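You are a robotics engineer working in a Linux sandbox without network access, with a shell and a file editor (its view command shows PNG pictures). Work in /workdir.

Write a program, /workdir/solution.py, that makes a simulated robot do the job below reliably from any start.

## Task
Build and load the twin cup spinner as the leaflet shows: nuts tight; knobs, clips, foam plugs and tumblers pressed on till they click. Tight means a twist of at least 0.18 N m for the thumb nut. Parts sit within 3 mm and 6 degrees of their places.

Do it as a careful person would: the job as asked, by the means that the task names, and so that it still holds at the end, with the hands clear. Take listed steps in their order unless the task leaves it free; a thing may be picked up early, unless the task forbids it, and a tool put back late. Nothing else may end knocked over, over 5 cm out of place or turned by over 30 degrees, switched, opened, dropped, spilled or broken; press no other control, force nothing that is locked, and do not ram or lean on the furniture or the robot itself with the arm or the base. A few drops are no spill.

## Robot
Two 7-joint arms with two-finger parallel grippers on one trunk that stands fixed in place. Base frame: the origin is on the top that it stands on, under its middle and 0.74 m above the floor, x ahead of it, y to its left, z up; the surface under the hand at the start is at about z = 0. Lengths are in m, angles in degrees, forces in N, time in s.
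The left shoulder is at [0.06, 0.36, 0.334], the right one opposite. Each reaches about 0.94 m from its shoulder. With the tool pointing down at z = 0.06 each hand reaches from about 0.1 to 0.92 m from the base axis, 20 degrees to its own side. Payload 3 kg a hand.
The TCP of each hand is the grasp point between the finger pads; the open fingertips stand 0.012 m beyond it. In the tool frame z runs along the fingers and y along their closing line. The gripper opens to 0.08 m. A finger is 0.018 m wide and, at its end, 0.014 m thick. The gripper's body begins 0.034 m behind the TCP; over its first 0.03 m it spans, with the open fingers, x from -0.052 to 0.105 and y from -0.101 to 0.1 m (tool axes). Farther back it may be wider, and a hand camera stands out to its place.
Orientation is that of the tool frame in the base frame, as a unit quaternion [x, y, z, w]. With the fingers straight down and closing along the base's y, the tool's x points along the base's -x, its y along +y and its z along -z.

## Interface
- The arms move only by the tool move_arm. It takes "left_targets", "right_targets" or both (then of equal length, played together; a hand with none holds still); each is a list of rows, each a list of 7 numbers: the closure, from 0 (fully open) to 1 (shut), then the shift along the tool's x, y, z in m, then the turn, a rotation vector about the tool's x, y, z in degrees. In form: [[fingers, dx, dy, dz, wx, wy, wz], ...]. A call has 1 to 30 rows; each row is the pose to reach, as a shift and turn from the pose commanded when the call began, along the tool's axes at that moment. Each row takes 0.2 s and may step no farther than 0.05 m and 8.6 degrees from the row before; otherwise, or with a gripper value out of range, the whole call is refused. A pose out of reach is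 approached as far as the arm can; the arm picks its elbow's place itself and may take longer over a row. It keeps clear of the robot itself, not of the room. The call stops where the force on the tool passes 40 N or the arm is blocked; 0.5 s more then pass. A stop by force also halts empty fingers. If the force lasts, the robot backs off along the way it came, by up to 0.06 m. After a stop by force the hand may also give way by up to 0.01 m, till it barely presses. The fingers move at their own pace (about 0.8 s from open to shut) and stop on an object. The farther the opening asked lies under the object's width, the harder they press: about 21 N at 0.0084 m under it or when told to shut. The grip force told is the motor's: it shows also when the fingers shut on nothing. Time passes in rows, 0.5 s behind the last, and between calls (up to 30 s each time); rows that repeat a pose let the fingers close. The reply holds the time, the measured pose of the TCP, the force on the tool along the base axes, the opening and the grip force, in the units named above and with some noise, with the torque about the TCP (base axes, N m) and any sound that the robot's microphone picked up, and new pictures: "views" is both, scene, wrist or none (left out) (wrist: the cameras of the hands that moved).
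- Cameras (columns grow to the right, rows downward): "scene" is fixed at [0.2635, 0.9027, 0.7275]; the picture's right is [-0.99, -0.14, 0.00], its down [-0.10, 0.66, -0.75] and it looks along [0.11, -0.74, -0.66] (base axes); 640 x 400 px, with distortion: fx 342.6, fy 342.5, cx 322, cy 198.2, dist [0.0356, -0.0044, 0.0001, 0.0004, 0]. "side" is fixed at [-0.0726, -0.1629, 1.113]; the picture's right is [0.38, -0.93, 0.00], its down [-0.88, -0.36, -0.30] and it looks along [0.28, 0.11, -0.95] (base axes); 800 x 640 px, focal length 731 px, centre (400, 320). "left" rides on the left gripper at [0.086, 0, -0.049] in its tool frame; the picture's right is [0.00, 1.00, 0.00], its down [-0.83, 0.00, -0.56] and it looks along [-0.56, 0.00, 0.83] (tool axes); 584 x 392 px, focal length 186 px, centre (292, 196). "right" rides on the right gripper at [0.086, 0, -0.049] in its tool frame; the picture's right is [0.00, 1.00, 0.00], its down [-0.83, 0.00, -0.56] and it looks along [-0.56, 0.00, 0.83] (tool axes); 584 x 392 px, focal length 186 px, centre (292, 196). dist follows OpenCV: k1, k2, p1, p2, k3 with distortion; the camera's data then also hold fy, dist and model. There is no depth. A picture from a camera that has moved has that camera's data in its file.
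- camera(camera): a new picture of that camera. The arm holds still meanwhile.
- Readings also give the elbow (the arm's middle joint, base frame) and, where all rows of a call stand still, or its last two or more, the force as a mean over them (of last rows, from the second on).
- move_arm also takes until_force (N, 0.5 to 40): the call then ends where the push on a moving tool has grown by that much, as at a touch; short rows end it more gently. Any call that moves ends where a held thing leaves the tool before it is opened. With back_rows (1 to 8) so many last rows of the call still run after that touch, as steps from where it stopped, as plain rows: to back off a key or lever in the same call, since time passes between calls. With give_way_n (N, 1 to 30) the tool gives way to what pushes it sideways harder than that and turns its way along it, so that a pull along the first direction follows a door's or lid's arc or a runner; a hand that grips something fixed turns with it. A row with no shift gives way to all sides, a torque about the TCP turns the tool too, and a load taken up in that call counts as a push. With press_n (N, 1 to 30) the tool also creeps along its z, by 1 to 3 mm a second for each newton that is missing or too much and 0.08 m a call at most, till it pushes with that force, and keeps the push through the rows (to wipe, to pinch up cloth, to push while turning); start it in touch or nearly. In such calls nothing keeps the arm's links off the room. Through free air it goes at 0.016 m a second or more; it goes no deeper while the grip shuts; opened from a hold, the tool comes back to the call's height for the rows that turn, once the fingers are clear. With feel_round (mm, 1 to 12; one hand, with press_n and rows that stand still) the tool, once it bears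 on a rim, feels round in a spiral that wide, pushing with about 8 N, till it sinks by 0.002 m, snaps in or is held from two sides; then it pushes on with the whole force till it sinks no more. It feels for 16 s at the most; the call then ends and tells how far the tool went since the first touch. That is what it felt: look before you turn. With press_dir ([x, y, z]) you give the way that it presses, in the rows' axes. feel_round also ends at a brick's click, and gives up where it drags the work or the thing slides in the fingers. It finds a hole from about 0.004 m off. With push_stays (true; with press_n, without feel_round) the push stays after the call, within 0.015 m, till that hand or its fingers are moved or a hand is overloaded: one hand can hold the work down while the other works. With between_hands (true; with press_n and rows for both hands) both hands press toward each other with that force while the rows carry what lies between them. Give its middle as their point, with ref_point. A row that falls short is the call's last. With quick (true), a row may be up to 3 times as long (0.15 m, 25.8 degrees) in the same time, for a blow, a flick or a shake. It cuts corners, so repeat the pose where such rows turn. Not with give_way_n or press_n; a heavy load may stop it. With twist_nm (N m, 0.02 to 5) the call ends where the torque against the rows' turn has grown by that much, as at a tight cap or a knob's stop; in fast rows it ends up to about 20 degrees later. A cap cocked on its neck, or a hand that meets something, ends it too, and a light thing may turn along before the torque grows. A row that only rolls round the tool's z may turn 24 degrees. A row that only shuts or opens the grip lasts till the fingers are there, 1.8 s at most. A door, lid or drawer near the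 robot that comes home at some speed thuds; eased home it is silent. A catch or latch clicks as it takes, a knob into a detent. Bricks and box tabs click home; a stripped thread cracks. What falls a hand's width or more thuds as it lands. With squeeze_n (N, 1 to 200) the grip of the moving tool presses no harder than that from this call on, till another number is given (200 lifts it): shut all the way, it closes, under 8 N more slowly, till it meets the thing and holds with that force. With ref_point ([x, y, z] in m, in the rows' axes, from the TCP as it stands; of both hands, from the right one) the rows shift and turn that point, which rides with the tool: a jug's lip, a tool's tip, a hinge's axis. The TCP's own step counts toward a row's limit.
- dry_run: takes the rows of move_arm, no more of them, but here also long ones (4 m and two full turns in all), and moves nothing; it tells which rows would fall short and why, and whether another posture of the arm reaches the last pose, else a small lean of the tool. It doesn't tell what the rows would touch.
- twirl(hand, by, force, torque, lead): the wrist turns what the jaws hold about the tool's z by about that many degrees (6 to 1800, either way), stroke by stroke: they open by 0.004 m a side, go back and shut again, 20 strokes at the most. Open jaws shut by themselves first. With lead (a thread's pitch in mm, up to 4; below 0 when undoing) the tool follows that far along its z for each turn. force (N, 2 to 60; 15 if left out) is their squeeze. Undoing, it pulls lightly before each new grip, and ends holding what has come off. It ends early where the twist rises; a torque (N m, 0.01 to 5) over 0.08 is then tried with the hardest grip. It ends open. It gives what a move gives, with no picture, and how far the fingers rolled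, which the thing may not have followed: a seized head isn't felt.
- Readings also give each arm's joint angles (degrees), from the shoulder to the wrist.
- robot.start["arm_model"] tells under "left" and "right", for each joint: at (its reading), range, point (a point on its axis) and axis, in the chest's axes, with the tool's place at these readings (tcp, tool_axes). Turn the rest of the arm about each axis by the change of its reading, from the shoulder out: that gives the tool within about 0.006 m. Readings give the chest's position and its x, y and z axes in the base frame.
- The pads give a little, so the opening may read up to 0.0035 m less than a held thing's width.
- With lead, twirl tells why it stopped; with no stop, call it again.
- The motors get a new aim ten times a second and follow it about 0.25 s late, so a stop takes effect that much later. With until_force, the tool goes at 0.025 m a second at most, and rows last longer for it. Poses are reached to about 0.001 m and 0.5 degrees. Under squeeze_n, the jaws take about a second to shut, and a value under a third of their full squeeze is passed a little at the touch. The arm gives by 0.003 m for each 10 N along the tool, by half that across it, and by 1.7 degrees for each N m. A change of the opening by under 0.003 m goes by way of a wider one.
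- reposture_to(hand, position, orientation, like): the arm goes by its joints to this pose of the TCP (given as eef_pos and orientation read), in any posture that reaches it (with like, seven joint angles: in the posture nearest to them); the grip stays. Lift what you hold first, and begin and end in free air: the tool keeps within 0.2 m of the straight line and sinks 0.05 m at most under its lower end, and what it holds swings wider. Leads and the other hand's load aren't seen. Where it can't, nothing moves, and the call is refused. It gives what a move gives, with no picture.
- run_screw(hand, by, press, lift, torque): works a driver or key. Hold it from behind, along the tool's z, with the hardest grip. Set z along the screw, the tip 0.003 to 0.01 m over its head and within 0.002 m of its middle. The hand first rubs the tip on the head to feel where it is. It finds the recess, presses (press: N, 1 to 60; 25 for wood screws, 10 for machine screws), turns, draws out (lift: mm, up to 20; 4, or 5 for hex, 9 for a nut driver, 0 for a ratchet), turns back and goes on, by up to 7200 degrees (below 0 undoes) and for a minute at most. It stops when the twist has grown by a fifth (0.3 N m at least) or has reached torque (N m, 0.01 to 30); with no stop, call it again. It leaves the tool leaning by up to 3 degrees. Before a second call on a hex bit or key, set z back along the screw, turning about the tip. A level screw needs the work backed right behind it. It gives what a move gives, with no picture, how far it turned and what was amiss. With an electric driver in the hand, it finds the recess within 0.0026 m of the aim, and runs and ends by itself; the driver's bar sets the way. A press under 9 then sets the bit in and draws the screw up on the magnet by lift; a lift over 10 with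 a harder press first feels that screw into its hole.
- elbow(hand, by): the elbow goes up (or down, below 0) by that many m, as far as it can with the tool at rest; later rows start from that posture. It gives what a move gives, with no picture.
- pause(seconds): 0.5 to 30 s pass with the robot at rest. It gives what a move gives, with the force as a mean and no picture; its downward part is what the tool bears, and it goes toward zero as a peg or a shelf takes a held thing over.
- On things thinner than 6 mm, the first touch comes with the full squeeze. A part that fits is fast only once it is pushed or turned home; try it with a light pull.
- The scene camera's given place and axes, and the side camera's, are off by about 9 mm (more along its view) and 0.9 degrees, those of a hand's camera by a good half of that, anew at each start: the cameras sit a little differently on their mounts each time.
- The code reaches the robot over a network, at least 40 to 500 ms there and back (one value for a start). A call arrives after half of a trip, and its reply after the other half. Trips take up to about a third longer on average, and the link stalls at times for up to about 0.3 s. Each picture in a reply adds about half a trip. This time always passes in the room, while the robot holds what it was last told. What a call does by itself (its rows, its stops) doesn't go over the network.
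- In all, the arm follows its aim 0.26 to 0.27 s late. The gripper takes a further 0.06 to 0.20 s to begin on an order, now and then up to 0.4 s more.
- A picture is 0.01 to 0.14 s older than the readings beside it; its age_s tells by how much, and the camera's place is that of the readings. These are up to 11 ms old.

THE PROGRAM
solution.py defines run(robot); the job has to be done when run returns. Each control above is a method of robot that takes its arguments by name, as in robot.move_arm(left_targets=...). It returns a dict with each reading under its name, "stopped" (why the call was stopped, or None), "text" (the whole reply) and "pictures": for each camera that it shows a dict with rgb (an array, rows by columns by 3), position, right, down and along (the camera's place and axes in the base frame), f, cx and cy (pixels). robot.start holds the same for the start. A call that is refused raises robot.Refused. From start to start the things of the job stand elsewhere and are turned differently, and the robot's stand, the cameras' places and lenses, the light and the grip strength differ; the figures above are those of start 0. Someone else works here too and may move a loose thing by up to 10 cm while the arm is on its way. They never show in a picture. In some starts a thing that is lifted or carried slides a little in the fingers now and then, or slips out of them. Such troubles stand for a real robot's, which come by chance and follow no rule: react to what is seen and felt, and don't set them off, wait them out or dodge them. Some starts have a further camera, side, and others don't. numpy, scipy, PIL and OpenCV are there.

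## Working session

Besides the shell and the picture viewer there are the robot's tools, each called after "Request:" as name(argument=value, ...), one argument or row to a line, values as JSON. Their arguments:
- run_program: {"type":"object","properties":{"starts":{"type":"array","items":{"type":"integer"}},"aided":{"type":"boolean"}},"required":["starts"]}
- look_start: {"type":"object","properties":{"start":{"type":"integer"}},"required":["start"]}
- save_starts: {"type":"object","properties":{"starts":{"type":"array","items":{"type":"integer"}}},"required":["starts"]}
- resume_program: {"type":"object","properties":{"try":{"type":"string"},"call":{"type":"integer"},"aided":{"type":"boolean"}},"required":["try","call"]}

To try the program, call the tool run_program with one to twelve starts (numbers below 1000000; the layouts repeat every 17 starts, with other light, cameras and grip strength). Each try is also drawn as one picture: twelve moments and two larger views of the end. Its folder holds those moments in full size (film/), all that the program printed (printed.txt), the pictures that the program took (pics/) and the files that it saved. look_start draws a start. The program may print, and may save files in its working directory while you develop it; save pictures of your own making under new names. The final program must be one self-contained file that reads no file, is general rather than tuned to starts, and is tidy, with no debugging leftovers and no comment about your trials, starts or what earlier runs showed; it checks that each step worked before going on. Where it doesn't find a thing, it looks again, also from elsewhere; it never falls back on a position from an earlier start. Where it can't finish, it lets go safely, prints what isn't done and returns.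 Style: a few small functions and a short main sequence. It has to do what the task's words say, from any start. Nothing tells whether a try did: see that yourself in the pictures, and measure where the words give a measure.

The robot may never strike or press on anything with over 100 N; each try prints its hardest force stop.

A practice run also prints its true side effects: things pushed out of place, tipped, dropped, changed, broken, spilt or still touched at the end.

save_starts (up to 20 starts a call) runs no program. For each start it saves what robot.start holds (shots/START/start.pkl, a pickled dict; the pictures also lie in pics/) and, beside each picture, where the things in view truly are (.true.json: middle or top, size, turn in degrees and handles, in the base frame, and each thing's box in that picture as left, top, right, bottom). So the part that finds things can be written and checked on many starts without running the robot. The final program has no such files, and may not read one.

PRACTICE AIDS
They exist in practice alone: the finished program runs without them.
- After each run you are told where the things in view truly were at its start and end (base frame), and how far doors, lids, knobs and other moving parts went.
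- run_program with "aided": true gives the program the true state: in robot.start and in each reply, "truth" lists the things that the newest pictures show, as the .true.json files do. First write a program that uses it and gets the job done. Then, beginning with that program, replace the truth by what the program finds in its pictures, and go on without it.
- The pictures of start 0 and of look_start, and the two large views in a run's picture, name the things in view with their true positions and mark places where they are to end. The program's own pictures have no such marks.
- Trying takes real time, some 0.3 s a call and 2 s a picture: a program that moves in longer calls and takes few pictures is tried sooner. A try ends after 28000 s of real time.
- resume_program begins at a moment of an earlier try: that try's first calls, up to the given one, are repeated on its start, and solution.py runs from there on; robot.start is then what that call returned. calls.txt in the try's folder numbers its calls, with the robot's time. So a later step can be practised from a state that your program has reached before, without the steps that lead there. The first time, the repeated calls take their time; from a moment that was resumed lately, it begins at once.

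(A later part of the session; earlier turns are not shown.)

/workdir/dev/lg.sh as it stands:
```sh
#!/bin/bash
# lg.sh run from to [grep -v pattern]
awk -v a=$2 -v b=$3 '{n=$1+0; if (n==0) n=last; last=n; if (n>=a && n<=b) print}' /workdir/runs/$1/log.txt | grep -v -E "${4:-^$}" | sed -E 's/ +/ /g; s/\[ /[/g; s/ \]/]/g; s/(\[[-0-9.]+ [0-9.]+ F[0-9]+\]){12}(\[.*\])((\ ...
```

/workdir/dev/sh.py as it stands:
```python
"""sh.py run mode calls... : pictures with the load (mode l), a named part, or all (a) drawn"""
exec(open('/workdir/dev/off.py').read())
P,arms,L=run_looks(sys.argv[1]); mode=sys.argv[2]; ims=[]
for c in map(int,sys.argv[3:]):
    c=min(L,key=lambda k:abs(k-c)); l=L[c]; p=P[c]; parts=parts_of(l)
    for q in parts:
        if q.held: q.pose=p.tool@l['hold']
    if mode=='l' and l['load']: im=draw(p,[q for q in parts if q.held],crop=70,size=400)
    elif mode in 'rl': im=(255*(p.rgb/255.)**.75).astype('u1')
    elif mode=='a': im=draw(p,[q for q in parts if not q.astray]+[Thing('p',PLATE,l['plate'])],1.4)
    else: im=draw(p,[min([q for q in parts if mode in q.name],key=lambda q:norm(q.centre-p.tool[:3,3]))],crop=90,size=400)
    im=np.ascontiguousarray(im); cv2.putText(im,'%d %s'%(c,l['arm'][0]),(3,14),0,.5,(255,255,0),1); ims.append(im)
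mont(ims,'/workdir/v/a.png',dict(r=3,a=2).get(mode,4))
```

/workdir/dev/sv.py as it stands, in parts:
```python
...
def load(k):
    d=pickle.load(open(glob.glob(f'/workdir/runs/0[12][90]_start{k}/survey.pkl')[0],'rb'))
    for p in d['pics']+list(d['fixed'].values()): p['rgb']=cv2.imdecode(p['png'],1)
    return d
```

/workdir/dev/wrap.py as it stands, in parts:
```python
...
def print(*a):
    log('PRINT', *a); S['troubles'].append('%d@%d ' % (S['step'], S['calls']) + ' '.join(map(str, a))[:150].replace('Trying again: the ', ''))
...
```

Request:
run_program(
  starts=[57,52,51,54,58,61,63,64,66,62,59,53],
  aided=true,
)

```text
start 57: the program ran to its end; ended at 392 s after 211 calls; force stops 0; side effects: none; picture: runs/036_start57/film.png
truly, at the start (base frame, m): spinner base plate middle [0.25, -0.381, 0.01], turned -98.0 degrees; support bridge middle [0.251, 0.046, 0.021], turned -100.0 degrees; spinner motor middle [0.121, -0.064, 0.048], turned -106.0 degrees; bearing saddle middle [0.41, 0.017, 0.015], turned -99.0 degrees; drip tray middle [0.209, -0.674, 0.008], turned -90.0 degrees; pink collar arm middle [0.359, -0.699, 0.027], turned -176.0 degrees; spinner motor middle [0.277, -0.059, 0.048], turned -93.0 degrees; bearing saddle middle [0.395, 0.08, 0.015], turned -95.0 degrees; drip tray middle [0.29, -0.67, 0.008], turned -90.0 degrees; green collar arm middle [0.417, -0.695, 0.027], turned 4.0 degrees; speed knob middle [0.423, -0.113, 0.009], turned -99.0 degrees; keeper clip middle [0.422, -0.169, 0.027], turned -89.0 degrees; pink foam plug middle [0.087, -0.695, 0.064], turned -88.0 degrees; black skinny tumbler middle [0.368, -0.918, 0.065], turned -93.0 degrees; speed knob middle [0.405, -0.026, 0.009],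 turned -79.0 degrees; keeper clip middle [0.481, -0.098, 0.027], turned -88.0 degrees
truly, at the end (base frame, m): spinner base plate middle [0.287, -0.388, 0.01], turned -100.0 degrees; support bridge middle [0.251, 0.046, 0.021], turned -100.0 degrees; spinner motor middle [0.25, -0.256, 0.055], turned -100.0 degrees; bearing saddle middle [0.41, 0.017, 0.015], turned -99.0 degrees; drip tray middle [0.209, -0.674, 0.008], turned -90.0 degrees; pink collar arm middle [0.359, -0.699, 0.027], turned -176.0 degrees; spinner motor middle [0.367, -0.277, 0.055], turned -100.0 degrees; bearing saddle middle [0.395, 0.08, 0.015], turned -95.0 degrees; drip tray middle [0.29, -0.67, 0.008], turned -90.0 degrees; green collar arm middle [0.417, -0.695, 0.027], turned 4.0 degrees; speed knob middle [0.423, -0.113, 0.009], turned -99.0 degrees; keeper clip middle [0.422, -0.169, 0.027], turned -89.0 degrees; pink foam plug middle [0.087, -0.695, 0.064], turned -88.0 degrees; black skinny tumbler middle [0.368, -0.918, 0.065], turned -93.0 degrees; speed knob middle [0.405, -0.026, 0.009], turned -79.0 degrees; keeper clip middle [0.481, -0.098, 0.027], turned -88.0 degrees
step 3 cpu 61 MB 330 | 0@64 left arm fell short | 0@72 left arm fell short | 0@81 left arm fell short | 0@97 plate is not where it was | 3@192 Trying again: no hand can bring the bridge to its place | 3@192 Trying again: no hand can bring the bridge to its place | 3@192 Trying again: no hand can bring the bridge to its place | 3@192 Trying again: no hand can bring the bridge to its place | 3@192 Trying again: no hand can bring the bridge to its place | 3@192 Stopped: no hand can bring the bridge to its place. Not done: bridge, nut, nut, nut, knob, knob, saddle, saddle, tray, tray, green arm, pink arm, clip

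start 52: the program ran to its end; ended at 1937 s after 891 calls; force stops 0; side effects: none; picture: runs/036_start52/film.png
truly, at the start (base frame, m): spinner base plate middle [0.288, 0.081, 0.01], turned -76.0 degrees; support bridge middle [0.31, 0.501, 0.021], turned -86.0 degrees; spinner motor middle [0.218, 0.377, 0.048], turned -62.0 degrees; bearing saddle middle [0.469, 0.437, 0.015], turned -106.0 degrees; drip tray middle [0.183, -0.233, 0.008], turned -109.0 degrees; pink collar arm middle [0.446, -0.23, 0.027], turned -178.0 degrees; spinner motor middle [0.321, 0.4, 0.048], turned -89.0 degrees; bearing saddle middle [0.485, 0.504, 0.015], turned -115.0 degrees; drip tray middle [0.325, -0.227, 0.008], turned -80.0 degrees; green collar arm middle [0.504, -0.228, 0.027], turned 2.0 degrees; speed knob middle [0.482, 0.2, 0.009], turned -110.0 degrees; keeper clip middle [0.483, 0.313, 0.027], turned -87.0 degrees; pink foam plug middle [0.247, -0.373, 0.064], turned -128.0 degrees; black skinny tumbler middle [0.333, -0.444, 0.065], turned -108.0 degrees; speed knob middle [0.4, 0.394, 0.009], turned -102.0 degrees; keeper clip middle [0.513, 0.379, 0.027], turned -129.0 degrees
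truly, at the end (base frame, m): spinner base plate middle [0.325, 0.073, 0.01], turned -88.0 degrees; support bridge middle [0.325, 0.088, 0.028], turned 92.0 degrees; spinner motor middle [0.261, 0.194, 0.055], turned -88.0 degrees; bearing saddle middle [0.469, 0.437, 0.015], turned -106.0 degrees; drip tray middle [0.183, -0.233, 0.008], turned -109.0 degrees; pink collar arm middle [0.446, -0.23, 0.027], turned -178.0 degrees; spinner motor middle [0.381, 0.198, 0.055], turned -88.0 degrees; bearing saddle middle [0.485, 0.504, 0.015], turned -115.0 degrees; drip tray middle [0.325, -0.227, 0.008], turned -80.0 degrees; green collar arm middle [0.504, -0.228, 0.027], turned 2.0 degrees; speed knob middle [0.482, 0.2, 0.009], turned -110.0 degrees; keeper clip middle [0.568, 0.45, 0.027], turned 180.0 degrees; pink foam plug middle [0.247, -0.373, 0.064], turned -128.0 degrees; black skinny tumbler middle [0.333, -0.444, 0.065], turned -108.0 degrees; speed knob middle [0.382, 0.184, 0.102], turned -131.0 degrees; keeper clip middle [0.513, 0.379, 0.027], turned -129.0 degrees
step 8 cpu 142 MB 340 | 5@500 left arm fell short | 8@879 Trying again: no hand can bring the knob to its place | 8@879 Trying again: no hand can bring the knob to its place | 8@879 Trying again: no hand can bring the knob to its place | 8@879 Trying again: no hand can bring the knob to its place | 8@879 Trying again: no hand can bring the knob to its place | 8@879 Stopped: no hand can bring the knob to its place. Not done: knob, saddle, saddle, tray, tray, green arm, pink arm, clip, clip, green plug, pink plug,

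start 51: the program ran to its end; ended at 2351 s after 1094 calls; force stops 0; side effects: none; picture: runs/036_start51/film.png
truly, at the start (base frame, m): spinner base plate middle [0.29, 0.096, 0.01], turned -97.0 degrees; support bridge middle [0.272, 0.49, 0.021], turned -97.0 degrees; spinner motor middle [0.209, 0.377, 0.048], turned -98.0 degrees; bearing saddle middle [0.471, 0.437, 0.015], turned -81.0 degrees; drip tray middle [0.165, -0.223, 0.008], turned -94.0 degrees; pink collar arm middle [0.411, -0.25, 0.027], turned 178.0 degrees; spinner motor middle [0.323, 0.382, 0.048], turned -73.0 degrees; bearing saddle middle [0.549, 0.404, 0.015], turned -91.0 degrees; drip tray middle [0.3, -0.225, 0.008], turned -77.0 degrees; green collar arm middle [0.469, -0.252, 0.027], turned -2.0 degrees; speed knob middle [0.395, 0.336, 0.009], turned -102.0 degrees; keeper clip middle [0.492, 0.333, 0.027], turned -70.0 degrees; pink foam plug middle [0.248, -0.354, 0.064], turned -84.0 degrees; black skinny tumbler middle [0.343, -0.444, 0.065], turned -110.0 degrees; speed knob middle [0.392, 0.429, 0.009], turned -91.0 degrees; keeper clip middle [0.477, 0.392, 0.027], turned -84.0 degrees
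truly, at the end (base frame, m): spinner base plate middle [0.309, 0.125, 0.01], turned -99.0 degrees; support bridge middle [0.313, 0.14, 0.028], turned 80.0 degrees; spinner motor middle [0.27, 0.257, 0.055], turned -99.0 degrees; bearing saddle middle [0.371, 0.131, 0.056], turned 81.0 degrees; drip tray middle [0.235, 0.036, 0.015], turned 81.0 degrees; pink collar arm middle [0.251, 0.133, 0.068], turned 81.0 degrees; spinner motor middle [0.388, 0.237, 0.055], turned -99.0 degrees; bearing saddle middle [0.253, 0.15, 0.056], turned 81.0 degrees; drip tray middle [0.353, 0.017, 0.015], turned -99.0 degrees; green collar arm middle [0.369, 0.114, 0.068], turned 81.0 degrees; speed knob middle [0.386, 0.224, 0.102], turned -111.0 degrees; keeper clip middle [0.378, 0.39, 0.027], turned 177.0 degrees; pink foam plug middle [0.248, -0.354, 0.064], turned -84.0 degrees; black skinny tumbler middle [0.343, -0.444, 0.065], turned -110.0 degrees; speed knob middle [0.268, 0.243, 0.102], turned 139.0 degrees; keeper clip middle [0.372, 0.13, 0.062], turned -99.0 degrees
step 16 cpu 158 MB 335 | 2@108 right arm fell short | 2@116 right arm fell short | 2@131 slid motor [-3.2  0.   2.2] -4.5 was 0.45 | 16@1065 slid clip [-5.6  0.  -9. ] -0.8 was 0.07 | 16@1065 way for the clip has changed | 16@1070 slid clip [ 4.8  0.  -9. ] 0.7 was 0.06 | 16@1070 way for the clip has changed | 16@1075 left hand met something | 16@1080 left hand met something | 16@1085 left hand met something | 16@1090 Stopped: the left arm stopped: stopped in row 5 (left hand): the held thing left the tool; the commanded pose is now the measured one. Not done: clip,

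start 54: the program ran to its end; ended at 1456 s after 685 calls; force stops 0; side effects: none; picture: runs/036_start54/film.png
truly, at the start (base frame, m): spinner base plate middle [0.371, -0.203, 0.01], turned -98.0 degrees; support bridge middle [0.277, 0.191, 0.021], turned -91.0 degrees; spinner motor middle [0.185, 0.054, 0.048], turned -109.0 degrees; bearing saddle middle [0.45, 0.175, 0.015], turned -90.0 degrees; drip tray middle [0.262, -0.502, 0.008], turned -96.0 degrees; pink collar arm middle [0.478, -0.553, 0.027], turned 159.0 degrees; spinner motor middle [0.329, 0.082, 0.048], turned -91.0 degrees; bearing saddle middle [0.56, 0.145, 0.015], turned -79.0 degrees; drip tray middle [0.356, -0.533, 0.008], turned -94.0 degrees; green collar arm middle [0.532, -0.573, 0.027], turned -21.0 degrees; speed knob middle [0.422, 0.027, 0.009], turned -87.0 degrees; keeper clip middle [0.478, 0.044, 0.027], turned -84.0 degrees; pink foam plug middle [0.208, -0.621, 0.064], turned -111.0 degrees; black skinny tumbler middle [0.318, -0.725, 0.065], turned -101.0 degrees; speed knob middle [0.413, 0.068, 0.009], turned -106.0 degrees; keeper clip middle [0.475, 0.094, 0.027], turned -84.0 degrees
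truly, at the end (base frame, m): spinner base plate middle [0.352, -0.205, 0.01], turned -93.0 degrees; support bridge middle [0.354, -0.189, 0.028], turned -93.0 degrees; spinner motor middle [0.299, -0.078, 0.055], turned -93.0 degrees; bearing saddle middle [0.45, 0.175, 0.015], turned -90.0 degrees; drip tray middle [0.262, -0.502, 0.008], turned -96.0 degrees; pink collar arm middle [0.478, -0.553, 0.027], turned 159.0 degrees; spinner motor middle [0.419, -0.085, 0.055], turned -93.0 degrees; bearing saddle middle [0.56, 0.145, 0.015], turned -79.0 degrees; drip tray middle [0.356, -0.533, 0.008], turned -94.0 degrees; green collar arm middle [0.532, -0.573, 0.027], turned -21.0 degrees; speed knob middle [0.329, 0.06, 0.009], turned 38.0 degrees; keeper clip middle [0.492, 0.046, 0.027], turned -76.0 degrees; pink foam plug middle [0.208, -0.621, 0.064], turned -111.0 degrees; black skinny tumbler middle [0.318, -0.725, 0.065], turned -101.0 degrees; speed knob middle [0.413, 0.068, 0.009], turned -106.0 degrees; keeper clip middle [0.475, 0.094, 0.027], turned -84.0 degrees
step 7 cpu 122 MB 349 | 7@556 right arm stopped: stopped (right hand): the held thing left the tool; the commanded pose is now the measured one | 7@592 knob did not go home | 7@609 knob did not go home | 7@614 right arm fell short | 7@619 slid knob [-0.8  0.  -1.8] -0.0 was 0.51 | 7@648 knob did not go home | 7@666 Stopped: the knob did not go home. Not done: knob, knob, saddle, saddle, tray, tray, green arm, pink arm, clip, clip, green plug, pink plug, white tum

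start 58: the program ran to its end; ended at 2406 s after 1177 calls; force stops 0; side effects: none; picture: runs/036_start58/film.png
truly, at the start (base frame, m): spinner base plate middle [0.341, 0.077, 0.01], turned -104.0 degrees; support bridge middle [0.315, 0.49, 0.021], turned -90.0 degrees; spinner motor middle [0.204, 0.388, 0.048], turned -82.0 degrees; bearing saddle middle [0.462, 0.447, 0.015], turned -100.0 degrees; drip tray middle [0.186, -0.223, 0.008], turned -97.0 degrees; pink collar arm middle [0.479, -0.243, 0.027], turned 162.0 degrees; spinner motor middle [0.341, 0.373, 0.048], turned -101.0 degrees; bearing saddle middle [0.572, 0.447, 0.015], turned -111.0 degrees; drip tray middle [0.292, -0.235, 0.008], turned -90.0 degrees; green collar arm middle [0.534, -0.261, 0.027], turned -18.0 degrees; speed knob middle [0.409, 0.342, 0.009], turned -91.0 degrees; keeper clip middle [0.494, 0.327, 0.027], turned -84.0 degrees; pink foam plug middle [0.258, -0.354, 0.064], turned -73.0 degrees; black skinny tumbler middle [0.23, -0.45, 0.065], turned -95.0 degrees; speed knob middle [0.419, 0.384, 0.009], turned -85.0 degrees; keeper clip middle [0.566, 0.392, 0.027], turned -101.0 degrees
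truly, at the end (base frame, m): spinner base plate middle [0.317, 0.118, 0.01], turned -100.0 degrees; support bridge middle [0.321, 0.133, 0.028], turned 80.0 degrees; spinner motor middle [0.279, 0.25, 0.055], turned -99.0 degrees; bearing saddle middle [0.261, 0.143, 0.056], turned 80.0 degrees; drip tray middle [0.242, 0.029, 0.015], turned 80.0 degrees; pink collar arm middle [0.258, 0.126, 0.068], turned 80.0 degrees; spinner motor middle [0.397, 0.231, 0.055], turned -99.0 degrees; bearing saddle middle [0.379, 0.123, 0.056], turned 80.0 degrees; drip tray middle [0.36, 0.01, 0.015], turned -100.0 degrees; green collar arm middle [0.376, 0.108, 0.068], turned 80.0 degrees; speed knob middle [0.395, 0.217, 0.102], turned -149.0 degrees; keeper clip middle [0.262, 0.143, 0.062], turned 79.0 degrees; pink foam plug middle [0.244, 0.044, 0.067], turned -9.0 degrees; black skinny tumbler middle [0.242, 0.033, 0.067], turned -9.0 degrees; speed knob middle [0.276, 0.236, 0.102], turned -36.0 degrees; keeper clip middle [0.38, 0.122, 0.062], turned -99.0 degrees
step 20 cpu 188 MB 336 | 11@831 tray is not where it was | 20@1175 The spinner is built and loaded.

start 61: the program ran to its end; ended at 2206 s after 1161 calls; force stops 0; side effects: none; picture: runs/036_start61/film.png
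truly, at the start (base frame, m): spinner base plate middle [0.325, -0.402, 0.01], turned -95.0 degrees; support bridge middle [0.262, 0.001, 0.021], turned -90.0 degrees; spinner motor middle [0.163, -0.105, 0.048], turned -115.0 degrees; bearing saddle middle [0.432, -0.043, 0.015], turned -86.0 degrees; pink collar arm middle [0.453, -0.755, 0.027], turned -168.0 degrees; spinner motor middle [0.297, -0.113, 0.048], turned -78.0 degrees; bearing saddle middle [0.574, 0.019, 0.015], turned -54.0 degrees; drip tray middle [0.27, -0.707, 0.008], turned -60.0 degrees; green collar arm middle [0.51, -0.743, 0.027], turned 12.0 degrees; speed knob middle [0.376, -0.12, 0.009], turned -86.0 degrees; keeper clip middle [0.502, -0.172, 0.027], turned -97.0 degrees; pink foam plug middle [0.189, -0.884, 0.064], turned -105.0 degrees; black skinny tumbler middle [0.336, -0.943, 0.065], turned -84.0 degrees; speed knob middle [0.423, -0.134, 0.009], turned -127.0 degrees; keeper clip middle [0.558, -0.114, 0.027], turned -112.0 degrees; green foam plug middle [0.307, -0.837, 0.064], turned -99.0 degrees
truly, at the end (base frame, m): spinner base plate middle [0.324, -0.401, 0.01], turned -95.0 degrees; support bridge middle [0.326, -0.386, 0.028], turned 85.0 degrees; spinner motor middle [0.394, -0.282, 0.055], turned -95.0 degrees; bearing saddle middle [0.266, -0.382, 0.056], turned -95.0 degrees; drip tray middle [0.376, -0.506, 0.015], turned -95.0 degrees; pink collar arm middle [0.264, -0.397, 0.068], turned 85.0 degrees; spinner motor middle [0.275, -0.272, 0.055], turned -95.0 degrees; bearing saddle middle [0.386, -0.391, 0.056], turned -95.0 degrees; drip tray middle [0.256, -0.496, 0.015], turned 85.0 degrees; green collar arm middle [0.384, -0.407, 0.068], turned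 86.0 degrees; speed knob middle [0.393, -0.296, 0.102], turned -92.0 degrees; keeper clip middle [0.386, -0.391, 0.062], turned -95.0 degrees; pink foam plug middle [0.257, -0.48, 0.067], turned 176.0 degrees; black skinny tumbler middle [0.257, -0.491, 0.067], turned 174.0 degrees; speed knob middle [0.273, -0.286, 0.102], turned -146.0 degrees; keeper clip middle [0.266, -0.381, 0.062], turned 85.0 degrees
step 20 cpu 193 MB 369 | 8@753 knob is not where it was | 16@1022 slid clip [-1.6  0.  -0.2] -0.0 was 0.46 | 20@1150 The spinner is built and loaded.

start 63: the program ran to its end; ended at 300 s after 145 calls; force stops 1, the hardest at 40 N; side effects: none; picture: runs/036_start63/film.png
truly, at the start (base frame, m): spinner base plate middle [0.364, -0.412, 0.01], turned -97.0 degrees; support bridge middle [0.292, -0.004, 0.021], turned -100.0 degrees; spinner motor middle [0.252, -0.113, 0.048], turned -76.0 degrees; bearing saddle middle [0.506, -0.017, 0.015], turned -111.0 degrees; drip tray middle [0.179, -0.606, 0.008], turned -78.0 degrees; pink collar arm middle [0.412, -0.741, 0.027], turned 172.0 degrees; spinner motor middle [0.352, -0.12, 0.048], turned -91.0 degrees; bearing saddle middle [0.435, -0.062, 0.015], turned -71.0 degrees; drip tray middle [0.303, -0.721, 0.008], turned -74.0 degrees; green collar arm middle [0.47, -0.749, 0.027], turned -8.0 degrees; speed knob middle [0.455, -0.164, 0.009], turned -99.0 degrees; keeper clip middle [0.539, -0.173, 0.027], turned -93.0 degrees; pink foam plug middle [0.125, -0.739, 0.064], turned -98.0 degrees; black skinny tumbler middle [0.255, -0.973, 0.065], turned -77.0 degrees; speed knob middle [0.445, -0.123, 0.009], turned -96.0 degrees; keeper clip middle [0.536, -0.081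, 0.027], turned -102.0 degrees
truly, at the end (base frame, m): spinner base plate middle [0.351, -0.421, 0.01], turned -94.0 degrees; support bridge middle [0.35, -0.435, 0.021], turned -94.0 degrees; spinner motor middle [0.42, -0.303, 0.055], turned -94.0 degrees; bearing saddle middle [0.506, -0.017, 0.015], turned -111.0 degrees; drip tray middle [0.179, -0.606, 0.008], turned -78.0 degrees; pink collar arm middle [0.412, -0.741, 0.027], turned 172.0 degrees; spinner motor middle [0.301, -0.294, 0.055], turned -95.0 degrees; bearing saddle middle [0.435, -0.062, 0.015], turned -71.0 degrees; drip tray middle [0.303, -0.721, 0.008], turned -74.0 degrees; green collar arm middle [0.47, -0.749, 0.027], turned -8.0 degrees; speed knob middle [0.455, -0.164, 0.009], turned -99.0 degrees; keeper clip middle [0.539, -0.173, 0.027], turned -93.0 degrees; pink foam plug middle [0.125, -0.739, 0.064], turned -98.0 degrees; black skinny tumbler middle [0.255, -0.973, 0.065], turned -77.0 degrees; speed knob middle [0.445, -0.123, 0.009], turned -96.0 degrees; keeper clip middle [0.536, -0.081, 0.027], turned -102.0 degrees
step 3 cpu 131 MB 332 | 3@132 right arm stopped: stopped (right hand): the held thing left the tool; the commanded pose is now the measured one | 3@144 Trying again: no hand can bring the bridge to its place | 3@144 Trying again: no hand can bring the bridge to its place | 3@144 Trying again: no hand can bring the bridge to its place | 3@144 Trying again: no hand can bring the bridge to its place | 3@144 Stopped: no hand can bring the bridge to its place. Not done: bridge, nut, nut, nut, knob, knob, saddle, saddle, tray, tray, green arm, pink arm, clip

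start 64: the program ran to its end; ended at 2411 s after 1199 calls; force stops 0; side effects: none; picture: runs/036_start64/film.png
truly, at the start (base frame, m): spinner base plate middle [0.322, -0.404, 0.01], turned -84.0 degrees; support bridge middle [0.302, 0.0, 0.021], turned -85.0 degrees; spinner motor middle [0.234, -0.123, 0.048], turned -79.0 degrees; bearing saddle middle [0.489, -0.045, 0.015], turned -123.0 degrees; drip tray middle [0.207, -0.734, 0.008], turned -113.0 degrees; pink collar arm middle [0.418, -0.729, 0.027], turned 178.0 degrees; spinner motor middle [0.359, -0.114, 0.048], turned -89.0 degrees; bearing saddle middle [0.585, 0.012, 0.015], turned -120.0 degrees; drip tray middle [0.307, -0.691, 0.008], turned -87.0 degrees; green collar arm middle [0.476, -0.731, 0.027], turned -1.0 degrees; speed knob middle [0.481, -0.249, 0.009], turned -76.0 degrees; keeper clip middle [0.561, -0.184, 0.027], turned -64.0 degrees; pink foam plug middle [0.24, -0.888, 0.064], turned -74.0 degrees; black skinny tumbler middle [0.325, -0.935, 0.065], turned -65.0 degrees; speed knob middle [0.549, -0.12, 0.009], turned -79.0 degrees; keeper clip middle [0.488, -0.147, 0.027], turned -61.0 degrees
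truly, at the end (base frame, m): spinner base plate middle [0.322, -0.403, 0.01], turned -84.0 degrees; support bridge middle [0.321, -0.388, 0.028], turned 96.0 degrees; spinner motor middle [0.249, -0.286, 0.055], turned -84.0 degrees; bearing saddle middle [0.262, -0.394, 0.056], turned 96.0 degrees; drip tray middle [0.393, -0.496, 0.015], turned -84.0 degrees; pink collar arm middle [0.19, -0.715, 0.014], turned -78.0 degrees; spinner motor middle [0.369, -0.274, 0.055], turned -84.0 degrees; bearing saddle middle [0.381, -0.382, 0.056], turned 96.0 degrees; drip tray middle [0.273, -0.509, 0.015], turned 95.0 degrees; green collar arm middle [0.383, -0.399, 0.068], turned 96.0 degrees; speed knob middle [0.371, -0.288, 0.102], turned -85.0 degrees; keeper clip middle [0.561, -0.184, 0.027], turned -64.0 degrees; pink foam plug middle [0.24, -0.888, 0.064], turned -74.0 degrees; black skinny tumbler middle [0.325, -0.935, 0.065], turned -65.0 degrees; speed knob middle [0.25, -0.3, 0.102], turned -103.0 degrees; keeper clip middle [0.488, -0.147, 0.027], turned -61.0 degrees
step 14 cpu 179 MB 332 | 4@215 right arm took another posture | 6@463 left arm fell short | 6@564 left arm took another posture | 6@800 left arm fell short | 6@809 right hand met something | 14@1116 pink arm did not go home | 14@1122 right arm fell short | 14@1127 right arm fell short | 14@1128 Trying again: no free way for the right arm | 14@1129 Trying again: no free way for the right arm | 14@1137 slid pink arm [0.8 0.  0.6] 0.0 was 0.43 | 14@1160 Stopped: the pink arm stands elsewhere. Not done: pink arm, clip, clip, green plug, pink plug, white tumbler, black tumbler

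start 66: the program ran to its end; ended at 2289 s after 1117 calls; force stops 0; side effects: none; picture: runs/036_start66/film.png
truly, at the start (base frame, m): spinner base plate middle [0.368, -0.403, 0.01], turned -81.0 degrees; support bridge middle [0.307, 0.0, 0.021], turned -90.0 degrees; spinner motor middle [0.18, -0.105, 0.048], turned -61.0 degrees; bearing saddle middle [0.555, -0.08, 0.015], turned -92.0 degrees; drip tray middle [0.168, -0.687, 0.008], turned -108.0 degrees; pink collar arm middle [0.429, -0.74, 0.027], turned 166.0 degrees; spinner motor middle [0.297, -0.113, 0.048], turned -81.0 degrees; bearing saddle middle [0.499, 0.046, 0.015], turned -91.0 degrees; drip tray middle [0.265, -0.731, 0.008], turned -93.0 degrees; green collar arm middle [0.485, -0.755, 0.027], turned -14.0 degrees; speed knob middle [0.464, -0.172, 0.009], turned -92.0 degrees; keeper clip middle [0.522, -0.16, 0.027], turned -103.0 degrees; pink foam plug middle [0.205, -0.872, 0.064], turned -120.0 degrees; black skinny tumbler middle [0.356, -0.967, 0.065], turned -114.0 degrees; speed knob middle [0.381, -0.132, 0.009], turned -102.0 degrees; keeper clip middle [0.469, -0.056, 0.027], turned -64.0 degrees
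truly, at the end (base frame, m): spinner base plate middle [0.343, -0.373, 0.01], turned -79.0 degrees; support bridge middle [0.341, -0.358, 0.028], turned 101.0 degrees; spinner motor middle [0.26, -0.262, 0.055], turned -79.0 degrees; bearing saddle middle [0.282, -0.369, 0.056], turned 101.0 degrees; drip tray middle [0.42, -0.459, 0.015], turned -79.0 degrees; pink collar arm middle [0.284, -0.385, 0.068], turned 101.0 degrees; spinner motor middle [0.378, -0.239, 0.055], turned -79.0 degrees; bearing saddle middle [0.399, -0.347, 0.056], turned 101.0 degrees; drip tray middle [0.303, -0.482, 0.015], turned 101.0 degrees; green collar arm middle [0.402, -0.362, 0.068], turned 100.0 degrees; speed knob middle [0.381, -0.253, 0.102], turned -113.0 degrees; keeper clip middle [0.282, -0.369, 0.062], turned 101.0 degrees; pink foam plug middle [0.3, -0.466, 0.067], turned 12.0 degrees; black skinny tumbler middle [0.302, -0.477, 0.067], turned -170.0 degrees; speed knob middle [0.263, -0.275, 0.102], turned -153.0 degrees; keeper clip middle [0.4, -0.347, 0.062], turned -79.0 degrees
step 20 cpu 193 MB 350 | 20@1107 The spinner is built and loaded.

start 62: the program ran to its end; ended at 2399 s after 1206 calls; force stops 0; side effects: none; picture: runs/036_start62/film.png
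truly, at the start (base frame, m): spinner base plate middle [0.364, -0.222, 0.01], turned -76.0 degrees; support bridge middle [0.198, 0.191, 0.021], turned -101.0 degrees; spinner motor middle [0.158, 0.062, 0.048], turned -112.0 degrees; bearing saddle middle [0.57, 0.039, 0.015], turned -66.0 degrees; drip tray middle [0.198, -0.534, 0.008], turned -86.0 degrees; pink collar arm middle [0.471, -0.548, 0.027], turned 171.0 degrees; spinner motor middle [0.328, 0.095, 0.048], turned -94.0 degrees; bearing saddle middle [0.553, 0.19, 0.015], turned -102.0 degrees; drip tray middle [0.339, -0.522, 0.008], turned -117.0 degrees; green collar arm middle [0.529, -0.558, 0.027], turned -9.0 degrees; speed knob middle [0.44, 0.015, 0.009], turned -106.0 degrees; keeper clip middle [0.509, 0.044, 0.027], turned -94.0 degrees; pink foam plug middle [0.241, -0.665, 0.064], turned -100.0 degrees; black skinny tumbler middle [0.289, -0.753, 0.065], turned -54.0 degrees; speed knob middle [0.438, 0.134, 0.009], turned -92.0 degrees; keeper clip middle [0.527, 0.103, 0.027], turned -78.0 degrees
truly, at the end (base frame, m): spinner base plate middle [0.363, -0.221, 0.01], turned -76.0 degrees; support bridge middle [0.36, -0.206, 0.028], turned -76.0 degrees; spinner motor middle [0.275, -0.115, 0.055], turned -76.0 degrees; bearing saddle middle [0.302, -0.221, 0.056], turned -76.0 degrees; drip tray middle [0.329, -0.332, 0.015], turned -76.0 degrees; pink collar arm middle [0.271, 0.093, 0.014], turned -87.0 degrees; spinner motor middle [0.392, -0.086, 0.055], turned -76.0 degrees; bearing saddle middle [0.418, -0.192, 0.056], turned -76.0 degrees; drip tray middle [0.446, -0.304, 0.015], turned -75.0 degrees; green collar arm middle [0.422, -0.208, 0.068], turned 104.0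 degrees; speed knob middle [0.395, -0.1, 0.102], turned -127.0 degrees; keeper clip middle [0.393, 0.18, 0.027], turned 0.0 degrees; pink foam plug middle [0.508, -0.72, 0.064], turned -47.0 degrees; black skinny tumbler middle [0.289, -0.753, 0.065], turned -54.0 degrees; speed knob middle [0.279, -0.128, 0.102], turned -155.0 degrees; keeper clip middle [0.539, 0.24, 0.027], turned 0.0 degrees
step 14 cpu 194 MB 332 | 6@393 slid nut [-1.6  0.   7.8] -0.7 was 0.11 | 6@393 way for the nut has changed | 6@415 nut did not go home | 6@420 right arm fell short | 10@716 left arm stopped: stopped in row 6 (left hand): the held thing left the tool; the commanded pose is now the measured one | 14@944 pink arm did not go home | 14@975 pink arm did not go home | 14@1002 pink arm stands elsewhere | 14@1095 pink arm did not go home | 14@1179 pink arm did not go home | 14@1202 Stopped: the left hand met something. Not done: pink arm, clip, clip, green plug, pink plug, white tumbler, black tumbler

start 59: the program ran to its end; ended at 2169 s after 1121 calls; force stops 0; side effects: none; picture: runs/036_start59/film.png
truly, at the start (base frame, m): spinner base plate middle [0.365, -0.32, 0.01], turned -98.0 degrees; support bridge middle [0.308, 0.109, 0.021], turned -91.0 degrees; spinner motor middle [0.184, 0.006, 0.048], turned -90.0 degrees; bearing saddle middle [0.548, 0.013, 0.015], turned -102.0 degrees; drip tray middle [0.155, -0.617, 0.008], turned -83.0 degrees; pink collar arm middle [0.449, -0.631, 0.027], turned -180.0 degrees; spinner motor middle [0.334, -0.014, 0.048], turned -100.0 degrees; bearing saddle middle [0.457, 0.152, 0.015], turned -125.0 degrees; drip tray middle [0.357, -0.612, 0.008], turned -77.0 degrees; green collar arm middle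 [0.507, -0.63, 0.027], turned 0.0 degrees; speed knob middle [0.415, -0.049, 0.009], turned -87.0 degrees; keeper clip middle [0.485, -0.057, 0.027], turned -109.0 degrees; pink foam plug middle [0.24, -0.759, 0.064], turned -65.0 degrees; black skinny tumbler middle [0.391, -0.872, 0.065], turned -124.0 degrees; speed knob middle [0.401, 0.025, 0.009], turned -84.0 degrees; keeper clip middle [0.478, 0.009, 0.027], turned -77.0 degrees
truly, at the end (base frame, m): spinner base plate middle [0.347, -0.321, 0.01], turned -93.0 degrees; support bridge middle [0.349, -0.306, 0.028], turned 87.0 degrees; spinner motor middle [0.295, -0.194, 0.055], turned -93.0 degrees; bearing saddle middle [0.289, -0.303, 0.056], turned -94.0 degrees; drip tray middle [0.283, -0.418, 0.015], turned -93.0 degrees; pink collar arm middle [0.289, -0.319, 0.068], turned 87.0 degrees; spinner motor middle [0.415, -0.201, 0.055], turned -93.0 degrees; bearing saddle middle [0.409, -0.31, 0.056], turned 86.0 degrees; drip tray middle [0.402, -0.424, 0.015], turned -93.0 degrees; green collar arm middle [0.408, -0.326, 0.068], turned 87.0 degrees; speed knob middle [0.294, -0.208, 0.102], turned -106.0 degrees; keeper clip middle [0.289, -0.303, 0.062], turned -94.0 degrees; pink foam plug middle [0.284, -0.402, 0.067], turned 177.0 degrees; black skinny tumbler middle [0.283, -0.413, 0.067], turned 165.0 degrees; speed knob middle [0.414, -0.215, 0.102], turned -133.0 degrees; keeper clip middle [0.409, -0.31, 0.062], turned -93.0 degrees
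step 20 cpu 182 MB 334 | 20@1116 The spinner is built and loaded.

start 53: the program ran to its end; ended at 3098 s after 1498 calls; force stops 0; side effects: none; picture: runs/036_start53/film.png
truly, at the start (base frame, m): spinner base plate middle [0.354, -0.407, 0.01], turned -90.0 degrees; support bridge middle [0.193, 0.001, 0.021], turned -91.0 degrees; spinner motor middle [0.18, -0.185, 0.048], turned -68.0 degrees; bearing saddle middle [0.505, -0.021, 0.015], turned -94.0 degrees; drip tray middle [0.122, -0.699, 0.008], turned -77.0 degrees; pink collar arm middle [0.451, -0.744, 0.027], turned 176.0 degrees; spinner motor middle [0.353, -0.127, 0.048], turned -86.0 degrees; bearing saddle middle [0.486, 0.035, 0.015], turned -93.0 degrees; drip tray middle [0.265, -0.72, 0.008], turned -75.0 degrees; green collar arm middle [0.509, -0.748, 0.027], turned -4.0 degrees; speed knob middle [0.291, -0.129, 0.009], turned -58.0 degrees; keeper clip middle [0.511, -0.165, 0.027], turned -99.0 degrees; pink foam plug middle [0.166, -0.826, 0.064], turned -65.0 degrees; black skinny tumbler middle [0.224, -0.938, 0.065], turned -120.0 degrees; speed knob middle [0.425, -0.124, 0.009], turned -114.0 degrees; keeper clip middle [0.597, -0.148, 0.027], turned -74.0 degrees
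truly, at the end (base frame, m): spinner base plate middle [0.341, -0.405, 0.01], turned -86.0 degrees; support bridge middle [0.339, -0.39, 0.028], turned -87.0 degrees; spinner motor middle [0.393, -0.278, 0.055], turned -87.0 degrees; bearing saddle middle [0.399, -0.386, 0.056], turned 93.0 degrees; drip tray middle [0.407, -0.502, 0.015], turned -86.0 degrees; pink collar arm middle [0.283, -0.435, 0.056], turned 114.0 degrees; spinner motor middle [0.273, -0.285, 0.055], turned -86.0 degrees; bearing saddle middle [0.28, -0.393, 0.056], turned 93.0 degrees; drip tray middle [0.287, -0.508, 0.015], turned 94.0 degrees; green collar arm middle [0.4, -0.403, 0.068], turned 93.0 degrees; speed knob middle [0.394, -0.292, 0.102], turned -69.0 degrees; keeper clip middle [0.511, -0.165, 0.027], turned -99.0 degrees; pink foam plug middle [0.166, -0.826, 0.064], turned -65.0 degrees; black skinny tumbler middle [0.224, -0.938, 0.065], turned -120.0 degrees; speed knob middle [0.274, -0.299, 0.102], turned -126.0 degrees; keeper clip middle [0.597, -0.148, 0.027], turned -74.0 degrees
step 14 cpu 248 MB 333 | l; the commanded pose is now the measured one | 4@191 slid nut [-4.   0.   7.8] -0.0 was 0.24 | 4@191 way for the nut has changed | 4@203 nut did not go home | 4@206 right arm stopped: stopped in row 2 (right hand): the held thing left the tool; the commanded pose is now the measured one | 5@592 left hand met something | 10@1217 left arm fell short | 10@1223 left arm fell short | 14@1409 pink arm is not in its place | 14@1426 right hand met something | 14@1434 right hand met something | 14@1445 pink arm is not where it was | 14@1463 right hand met something | 14@1471 Stopped: the pink arm is not where it was. Not done: pink arm, clip, clip, green plug, pink plug, white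 tumbler, black tumbler
```

```bash
cd /workdir; for s in 51 58 61 64 66 62 59 53; do echo -n "$s: "; awk '/ mount /{m=$5; if (m=="arm") printf "\n   %s %s tilt %s x%s:", $4, $6, $10, $16$17} m=="arm" && / push /{for(i=1;i<=NF;i++) if ($i=="left") {printf " %s", $(i+1); break}} m=="arm" && / > /{if ($6>0) printf "r"}' runs/036_start$s/log.txt; echo; done | cut -c1-200
```

```text
51: 
   green left tilt 0 x[14.50.: 1.0 1.0
   pink right tilt 30 x[14.50.: 21.0 21.1r 0.6
58: 
   green right tilt 0 x[14.50.: 14.7 0.4
   pink right tilt 0 x[14.50.: 2.0 1.1
61: 
   green right tilt 30 x[14.50.: 20.2 20.0r -0.0
   pink right tilt 15 x[14.50.: 8.9 0.2
64: 
   green right tilt 30 x[14.50.: 21.1 0.8 0.8
   pink right tilt 30 x[76.0.: 20.7 20.7rrrr 18.8rrrr 19.2rrrr 19.4rrrr 17.7rrrr 17.7rrrr 18.6 18.6 18.6 -1.0
66: 
   green right tilt 15 x[14.50.: 20.1 20.1r -0.3
   pink right tilt 30 x[14.50.: 20.0 19.8rrrr 20.1r -0.4
62: 
   green right tilt 15 x[14.50.: 21.0 20.9r 0.6 0.4
   pink left tilt 0 x[70.0.: 17.4 17.4rrrr 17.4rrr 16.6 16.6 16.4
   pink left tilt 0 x[69.1-0.: 17.2 17.2rrrr 17.1r 16.9 16.9 16.7 -1.5
   pink left tilt 0 x[14.50.: 22.3 21.8rrrr 22.2rrrr 22.3rrrr 22.0rrrr 21.7rrrr 21.5rrrr 21.5 21.5 21.5
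   pink left tilt 0 x[14.20.: 21.7 21.5rrrr 21.7rrrr 21.7rrrr 21.6rrrr 21.0rrrr 21.2rrrr 21.1 21.1 21.0 -0.7
59: 
   green right tilt 0 x[14.50.: 21.2 21.2r 0.9 0.1
   pink left tilt 30 x[70.0.: 20.9 20.8rrrr 20.5rrrr 20.8r 0.2
53: 
   green right tilt 0 x[14.50.: 21.6 21.6r 1.3
   pink right tilt 30 x[76.0.: 20.7 3.9 0.0
```

```bash
cd /workdir && a=$(grep '== step 14' runs/036_start62/log.txt | head -1 | cut -d' ' -f1); W=150 dev/lg.sh 036_start62 $a 1206 ' plate |<|  > ' | head -90
```

```text
863 1762 seated True green arm [0.1 -0.1 -0.8/-0.1] [0.8 0.9] 0.74 true[0.2 -0.2 -1.0]
863 1762 == step 14 install pink arm cpu 172
863 1762 take pink arm right cost 17 tilt 0 gap 46 width 30 at [14.5 0. 0.]
866 1770 spot pink arm [-0.2 0.6 0.0/-0.1] like 0.64 fit [-0.4 1.1 -0.2/-0.2] true[-0.4 0.5 0.0]
868 1777 spot pink arm [-0.2 -0.1 0.0/-0.0] like 0.7 fit [-0.4 -0.2 0.3/-0.1] true[-0.2 0.6 0.0]
872 1782 taken gap 29.1 grip 22.1 F [0.3 0. 0.1] slid [1. 0. 0.1]
872 1782 set_down pink arm right cost 11 tilt 3 gap 37 width 30 at [14.5 0. 0.] [270. 90. 14.3]
875 1786 hold 86 0.60 gap 29.1 true[-1.0 0.5 0.1]
877 1792 hold 86 0.76 gap 29.1 true[-0.5 0.1 -0.1]
879 1794 hold 86 0.78 gap 29.1 true[-0.4 -0.2 0.4]
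881 1799 push 4 left 0.4 side [0.8 -0.8 0.] F [-0.7 0.1 3.2] T [-3. 2. 2.] 
884 1803 square_up
887 1806 spot pink arm [0.3 -3.2 0.0/-0.1] like 0.57 fit [0.3 -3.2 -0.3/-0.1] true[-0.3 0.2 -0.3]
889 1811 spot pink arm [-0.0 0.1 0.0/-0.3] like 0.71 fit [-0.0 0.3 -0.3/-0.5] true[-0.3 0.1 -0.3]
894 1817 take pink arm left cost 40 tilt 3 gap 38 width 22 at [70. 0. 0.]
901 1832 spot pink arm [-0.8 2.6 0.0/-0.1] like 0.65 fit [-0.8 2.6 -0.3/-0.1] true[0.8 -0.6 -0.3]
903 1837 spot pink arm [-3.0 -0.2 0.0/0.5] like 0.66 fit [-3.0 -0.2 -0.9/0.5] true[3.8 -0.3 -0.3]
907 1843 taken gap 20.6 grip 21.6 F [0.5 -0.1 -1.5] slid [0.9 0. -0.]
907 1843 mount pink arm left cost 36 tilt 0 gap 29 width 22 at [70. 0. 0.]
910 1848 hold 41 0.74 gap 20.6 true[1.1 -3.1 -0.2]
912 1852 hold 41 0.80 gap 20.6 true[1.4 -3.0 -0.6]
914 1855 hold 41 0.80 gap 20.6 true[0.9 -3.5 0.1]
919 1867 push 4 left 17.4 side [0. -0.2 -0.6] F [3.4 0.8 -0.3] T [0. -10. 6.] 
924 1878 push 5 left 17.4 side [0. -0.4 -1.1] F [6.1 -0.4 0.] T [2. 3. 9.] 
938 1901 push 5 left 17.4 side [-0. 0. -1.] F [5.5 0.9 -1.7] T [-0. -13. -11.] 
942 1908 push 7 left 16.6 side [-0. 0.5 -1.2] F [7.7 -0.6 -0.9] T [5. -3. -3.] 
943 1911 push 7 left 16.6 side [-0. 0.4 -1.1] F [7.7 -0.4 -0.2] T [5. 2. 2.] 
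944 1914 push 14 left 16.4 side [-0. 0.1 -2.3] F [14.4 -0.1 -0.9] T [5. -8. 1.] 
944 1914 PRINT Trying again: the pink arm did not go home
949 1920 mount pink arm left cost 86 tilt 0 gap 28 width 21 at [69.1 -0. -0.]
951 1921 hold 41 0.76 gap 21.1 true[0.9 -3.4 0.1]
953 1926 hold 41 0.81 gap 21.1 true[1.1 -3.0 0.1]
955 1928 hold 41 0.81 gap 21.1 true[1.1 -3.4 0.7]
958 1939 push 4 left 17.2 side [0. 0.3 -1.1] F [3.3 -0.4 -1.5] T [1. -8. 5.] 
963 1949 push 5 left 17.2 side [0. 0.2 -0.9] F [5.1 1.2 -0.4] T [2. -5. -16.] 
971 1965 push 5 left 17.1 side [0. 0.9 -0.2] F [4.3 0.7 -0.1] T [2. 1. 3.] 
973 1970 push 7 left 16.9 side [0. 0.5 -0.5] F [7. 0. -1.7] T [5. -4. 7.] 
974 1973 push 7 left 16.9 side [0. 0.5 -0.5] F [7. -0.6 -2.4] T [2. -0. 4.] 
975 1975 push 14 left 16.7 side [0. 0.7 -2.1] F [13.1 0.5 -1.8] T [5. -9. 2.] 
975 1975 PRINT Trying again: the pink arm did not go home
980 1980 set_down pink arm left cost 32 tilt 3 gap 28 width 21 at [69.1 -0. -0.] [270. 90. 14.3]
984 1986 hold 41 0.84 gap 21.1 true[3.5 0.4 0.3]
986 1992 hold 41 0.76 gap 21.1 true[3.2 0.6 0.7]
988 1993 hold 41 0.82 gap 21.1 true[3.2 -0.0 0.3]
990 1998 push 4 left -1.5 side [-0.1 -0.2 0.] F [0. 0.5 3.] T [-17. -1. -1.] 
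993 2002 square_up
1000 2014 spot pink arm [4.4 3.8 0.0/1.7] like 0.52 fit [4.4 3.8 0.1/1.7] true[-1.4 1.2 -0.3]
1002 2020 spot pink arm [-0.4 2.4 0.0/1.2] like 0.4 fit [-0.4 2.4 -0.0/1.2] true[-1.0 -1.3 -0.3]
1002 2020 PRINT Trying again: the pink arm stands elsewhere
1003 2022 square_up
1007 2027 spot pink arm [0.7 -1.9 0.0/-2.0] like 0.48 fit [0.7 -1.9 -0.4/-2.0] true[-1.8 0.6 -0.3]
1009 2033 spot pink arm [-0.1 0.2 0.0/-0.2] like 0.52 fit [-0.2 0.4 0.3/-0.4] true[-1.7 0.4 -0.3]
1014 2040 take pink arm left cost 71 tilt -3 gap 46 width 30 at [14.5 0. 0.]
1020 2052 spot pink arm [-0.2 -0.6 0.0/-0.4] like 0.63 fit [-0.4 -1.1 0.0/-0.9] true[-0.8 -0.7 -0.3]
1022 2057 spot pink arm [-0.2 -0.1 0.0/-0.3] like 0.69 fit [-0.4 -0.2 -0.0/-0.6] true[-0.6 -0.6 -0.3]
1026 2062 taken gap 29.2 grip 21.9 F [0.4 -0.6 -1.] slid [-0.3 0. -0.1]
1026 2062 mount pink arm left cost 12 tilt 0 gap 37 width 30 at [14.5 0. 0.]
1029 2067 hold 104 0.64 gap 29.2 true[-0.1 0.4 -0.1]
1031 2071 hold 104 0.76 gap 29.2 true[-0.1 1.3 -0.3]
1033 2074 hold 104 0.80 gap 29.2 true[-0.0 0.5 0.5]
1042 2090 push 4 left 22.3 side [-0. -0.1 -0.6] F [3.6 0.9 -1.4] T [-1. -2. -4.] 
1046 2100 push 5 left 21.8 side [0. 0.7 -1.6] F [6.8 0.3 -1.] T [1. -2. 1.] 
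1054 2117 push 5 left 22.2 side [0. 0.4 -0.8] F [3.9 0.4 -1.4] T [-3. 6. -5.] 
1063 2134 push 5 left 22.3 side [0. 0.6 -2.4] F [2.9 0.5 -0.4] T [2. 1. -14.] 
1072 2152 push 5 left 22.0 side [0. 0.5 -2.7] F [5.3 0.2 -0.5] T [1. 3. -6.] 
1080 2169 push 5 left 21.7 side [-0. -0.2 1.5] F [4.9 0.8 0.2] T [-3. 3. -10.] 
1088 2186 push 5 left 21.5 side [0. 0.3 0.5] F [4.3 -0.2 0.4] T [-2. 4. -10.] 
1093 2196 push 7 left 21.5 side [-0. -0.1 0.3] F [8.3 0.3 -0.5] T [2. 8. -4.] 
1094 2199 push 7 left 21.5 side [-0. -0.1 0.4] F [8.5 -0.6 0.2] T [0. 4. -1.] 
1095 2201 push 14 left 21.5 side [0. 0.1 -0.8] F [13.6 -1. -0.8] T [-1. 1. 3.] 
1095 2201 PRINT Trying again: the pink arm did not go home
1100 2207 mount pink arm left cost 81 tilt 0 gap 37 width 30 at [14.2 0. -0.1]
1102 2208 hold 104 0.54 gap 29.2 true[-0.0 0.7 0.8]
1104 2212 hold 104 0.62 gap 29.2 true[0.5 0.7 0.4]
1106 2215 hold 104 0.66 gap 29.2 true[0.5 0.5 0.9]
1110 2227 push 4 left 21.7 side [-0. 0.3 -1.1] F [4.9 0.6 -2.5] T [2. -3. -6.] 
1119 2241 push 5 left 21.5 side [-0. 0.5 -1.] F [8.2 0.7 -2.2] T [1. -8. -4.] 
1127 2258 push 5 left 21.7 side [-0. 0.4 -0.6] F [4.2 0.3 0.] T [1. 3. -3.] 
1138 2277 push 5 left 21.7 side [0. -0.1 -1.4] F [4.9 0.1 0.2] T [1. 5. -4.] 
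1148 2295 push 5 left 21.6 side [0. -0.2 -2.9] F [7.1 0.8 -1.2] T [-0. 4. -3.] 
1160 2315 push 5 left 21.0 side [-0. 0.3 0.8] F [6.7 -1.1 -0.9] T [3. -2. 8.] 
1172 2335 push 5 left 21.2 side [0. -0.2 -0.1] F [5.3 -1.2 -1.4] T [-0. 3. 6.] 
1177 2345 push 7 left 21.1 side [0. -0.4 -0.9] F [7. -0.1 -0.6] T [0. 1. -1.] 
1178 2348 push 7 left 21.1 side [0. -0.4 -1.] F [7. 0.1 -1.5] T [2. -4. -3.] 
1179 2351 push 14 left 21.0 side [-0. 0.5 -2.7] F [14.8 -1.2 -0.1] T [-1. 3. 7.] 
1179 2351 PRINT Trying again: the pink arm did not go home
1184 2356 set_down pink arm left cost 89 tilt -3 gap 37 width 30 at [14.2 0. -0.1] [270. 90. 14.3]
1187 2362 hold 104 0.59 gap 29.0 true[0.2 0.1 0.9]
1189 2368 hold 104 0.64 gap 29.0 true[0.3 0.1 0.7]
1191 2370 hold 104 0.67 gap 29.0 true[0.3 0.3 0.5]
```

```bash
cd /workdir && python dev/sh.py 036_start62 r 889 893 903 1009 1013 1033; cp v/a.png v/b.png; python dev/sh.py 036_start62 l 872 893 1026 1033;  python -c "
import cv2,numpy as np
a,b=cv2.imread('v/b.png'),cv2.imread('v/a.png'); b=cv2.resize(b,(a.shape[1],b.shape[0]*a.shape[1]//b.shape[1])); cv2.imwrite('v/a.png',np.vstack([a,b]))"; python - <<'EOF'
import pickle,numpy as np
L=pickle.load(open('/workdir/runs/036_start62/looks.pkl','rb'))
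print([(l['call'],round(l['gap'],1)) for l in L if l['call'] in range(886,895) or l['call'] in range(1005,1015)])
EOF
```

```text
[(887, np.float64(30.2)), (889, np.float64(30.2)), (892, np.float64(11.7)), (1007, np.float64(29.7)), (1009, np.float64(29.7)), (1012, np.float64(15.2))]
```

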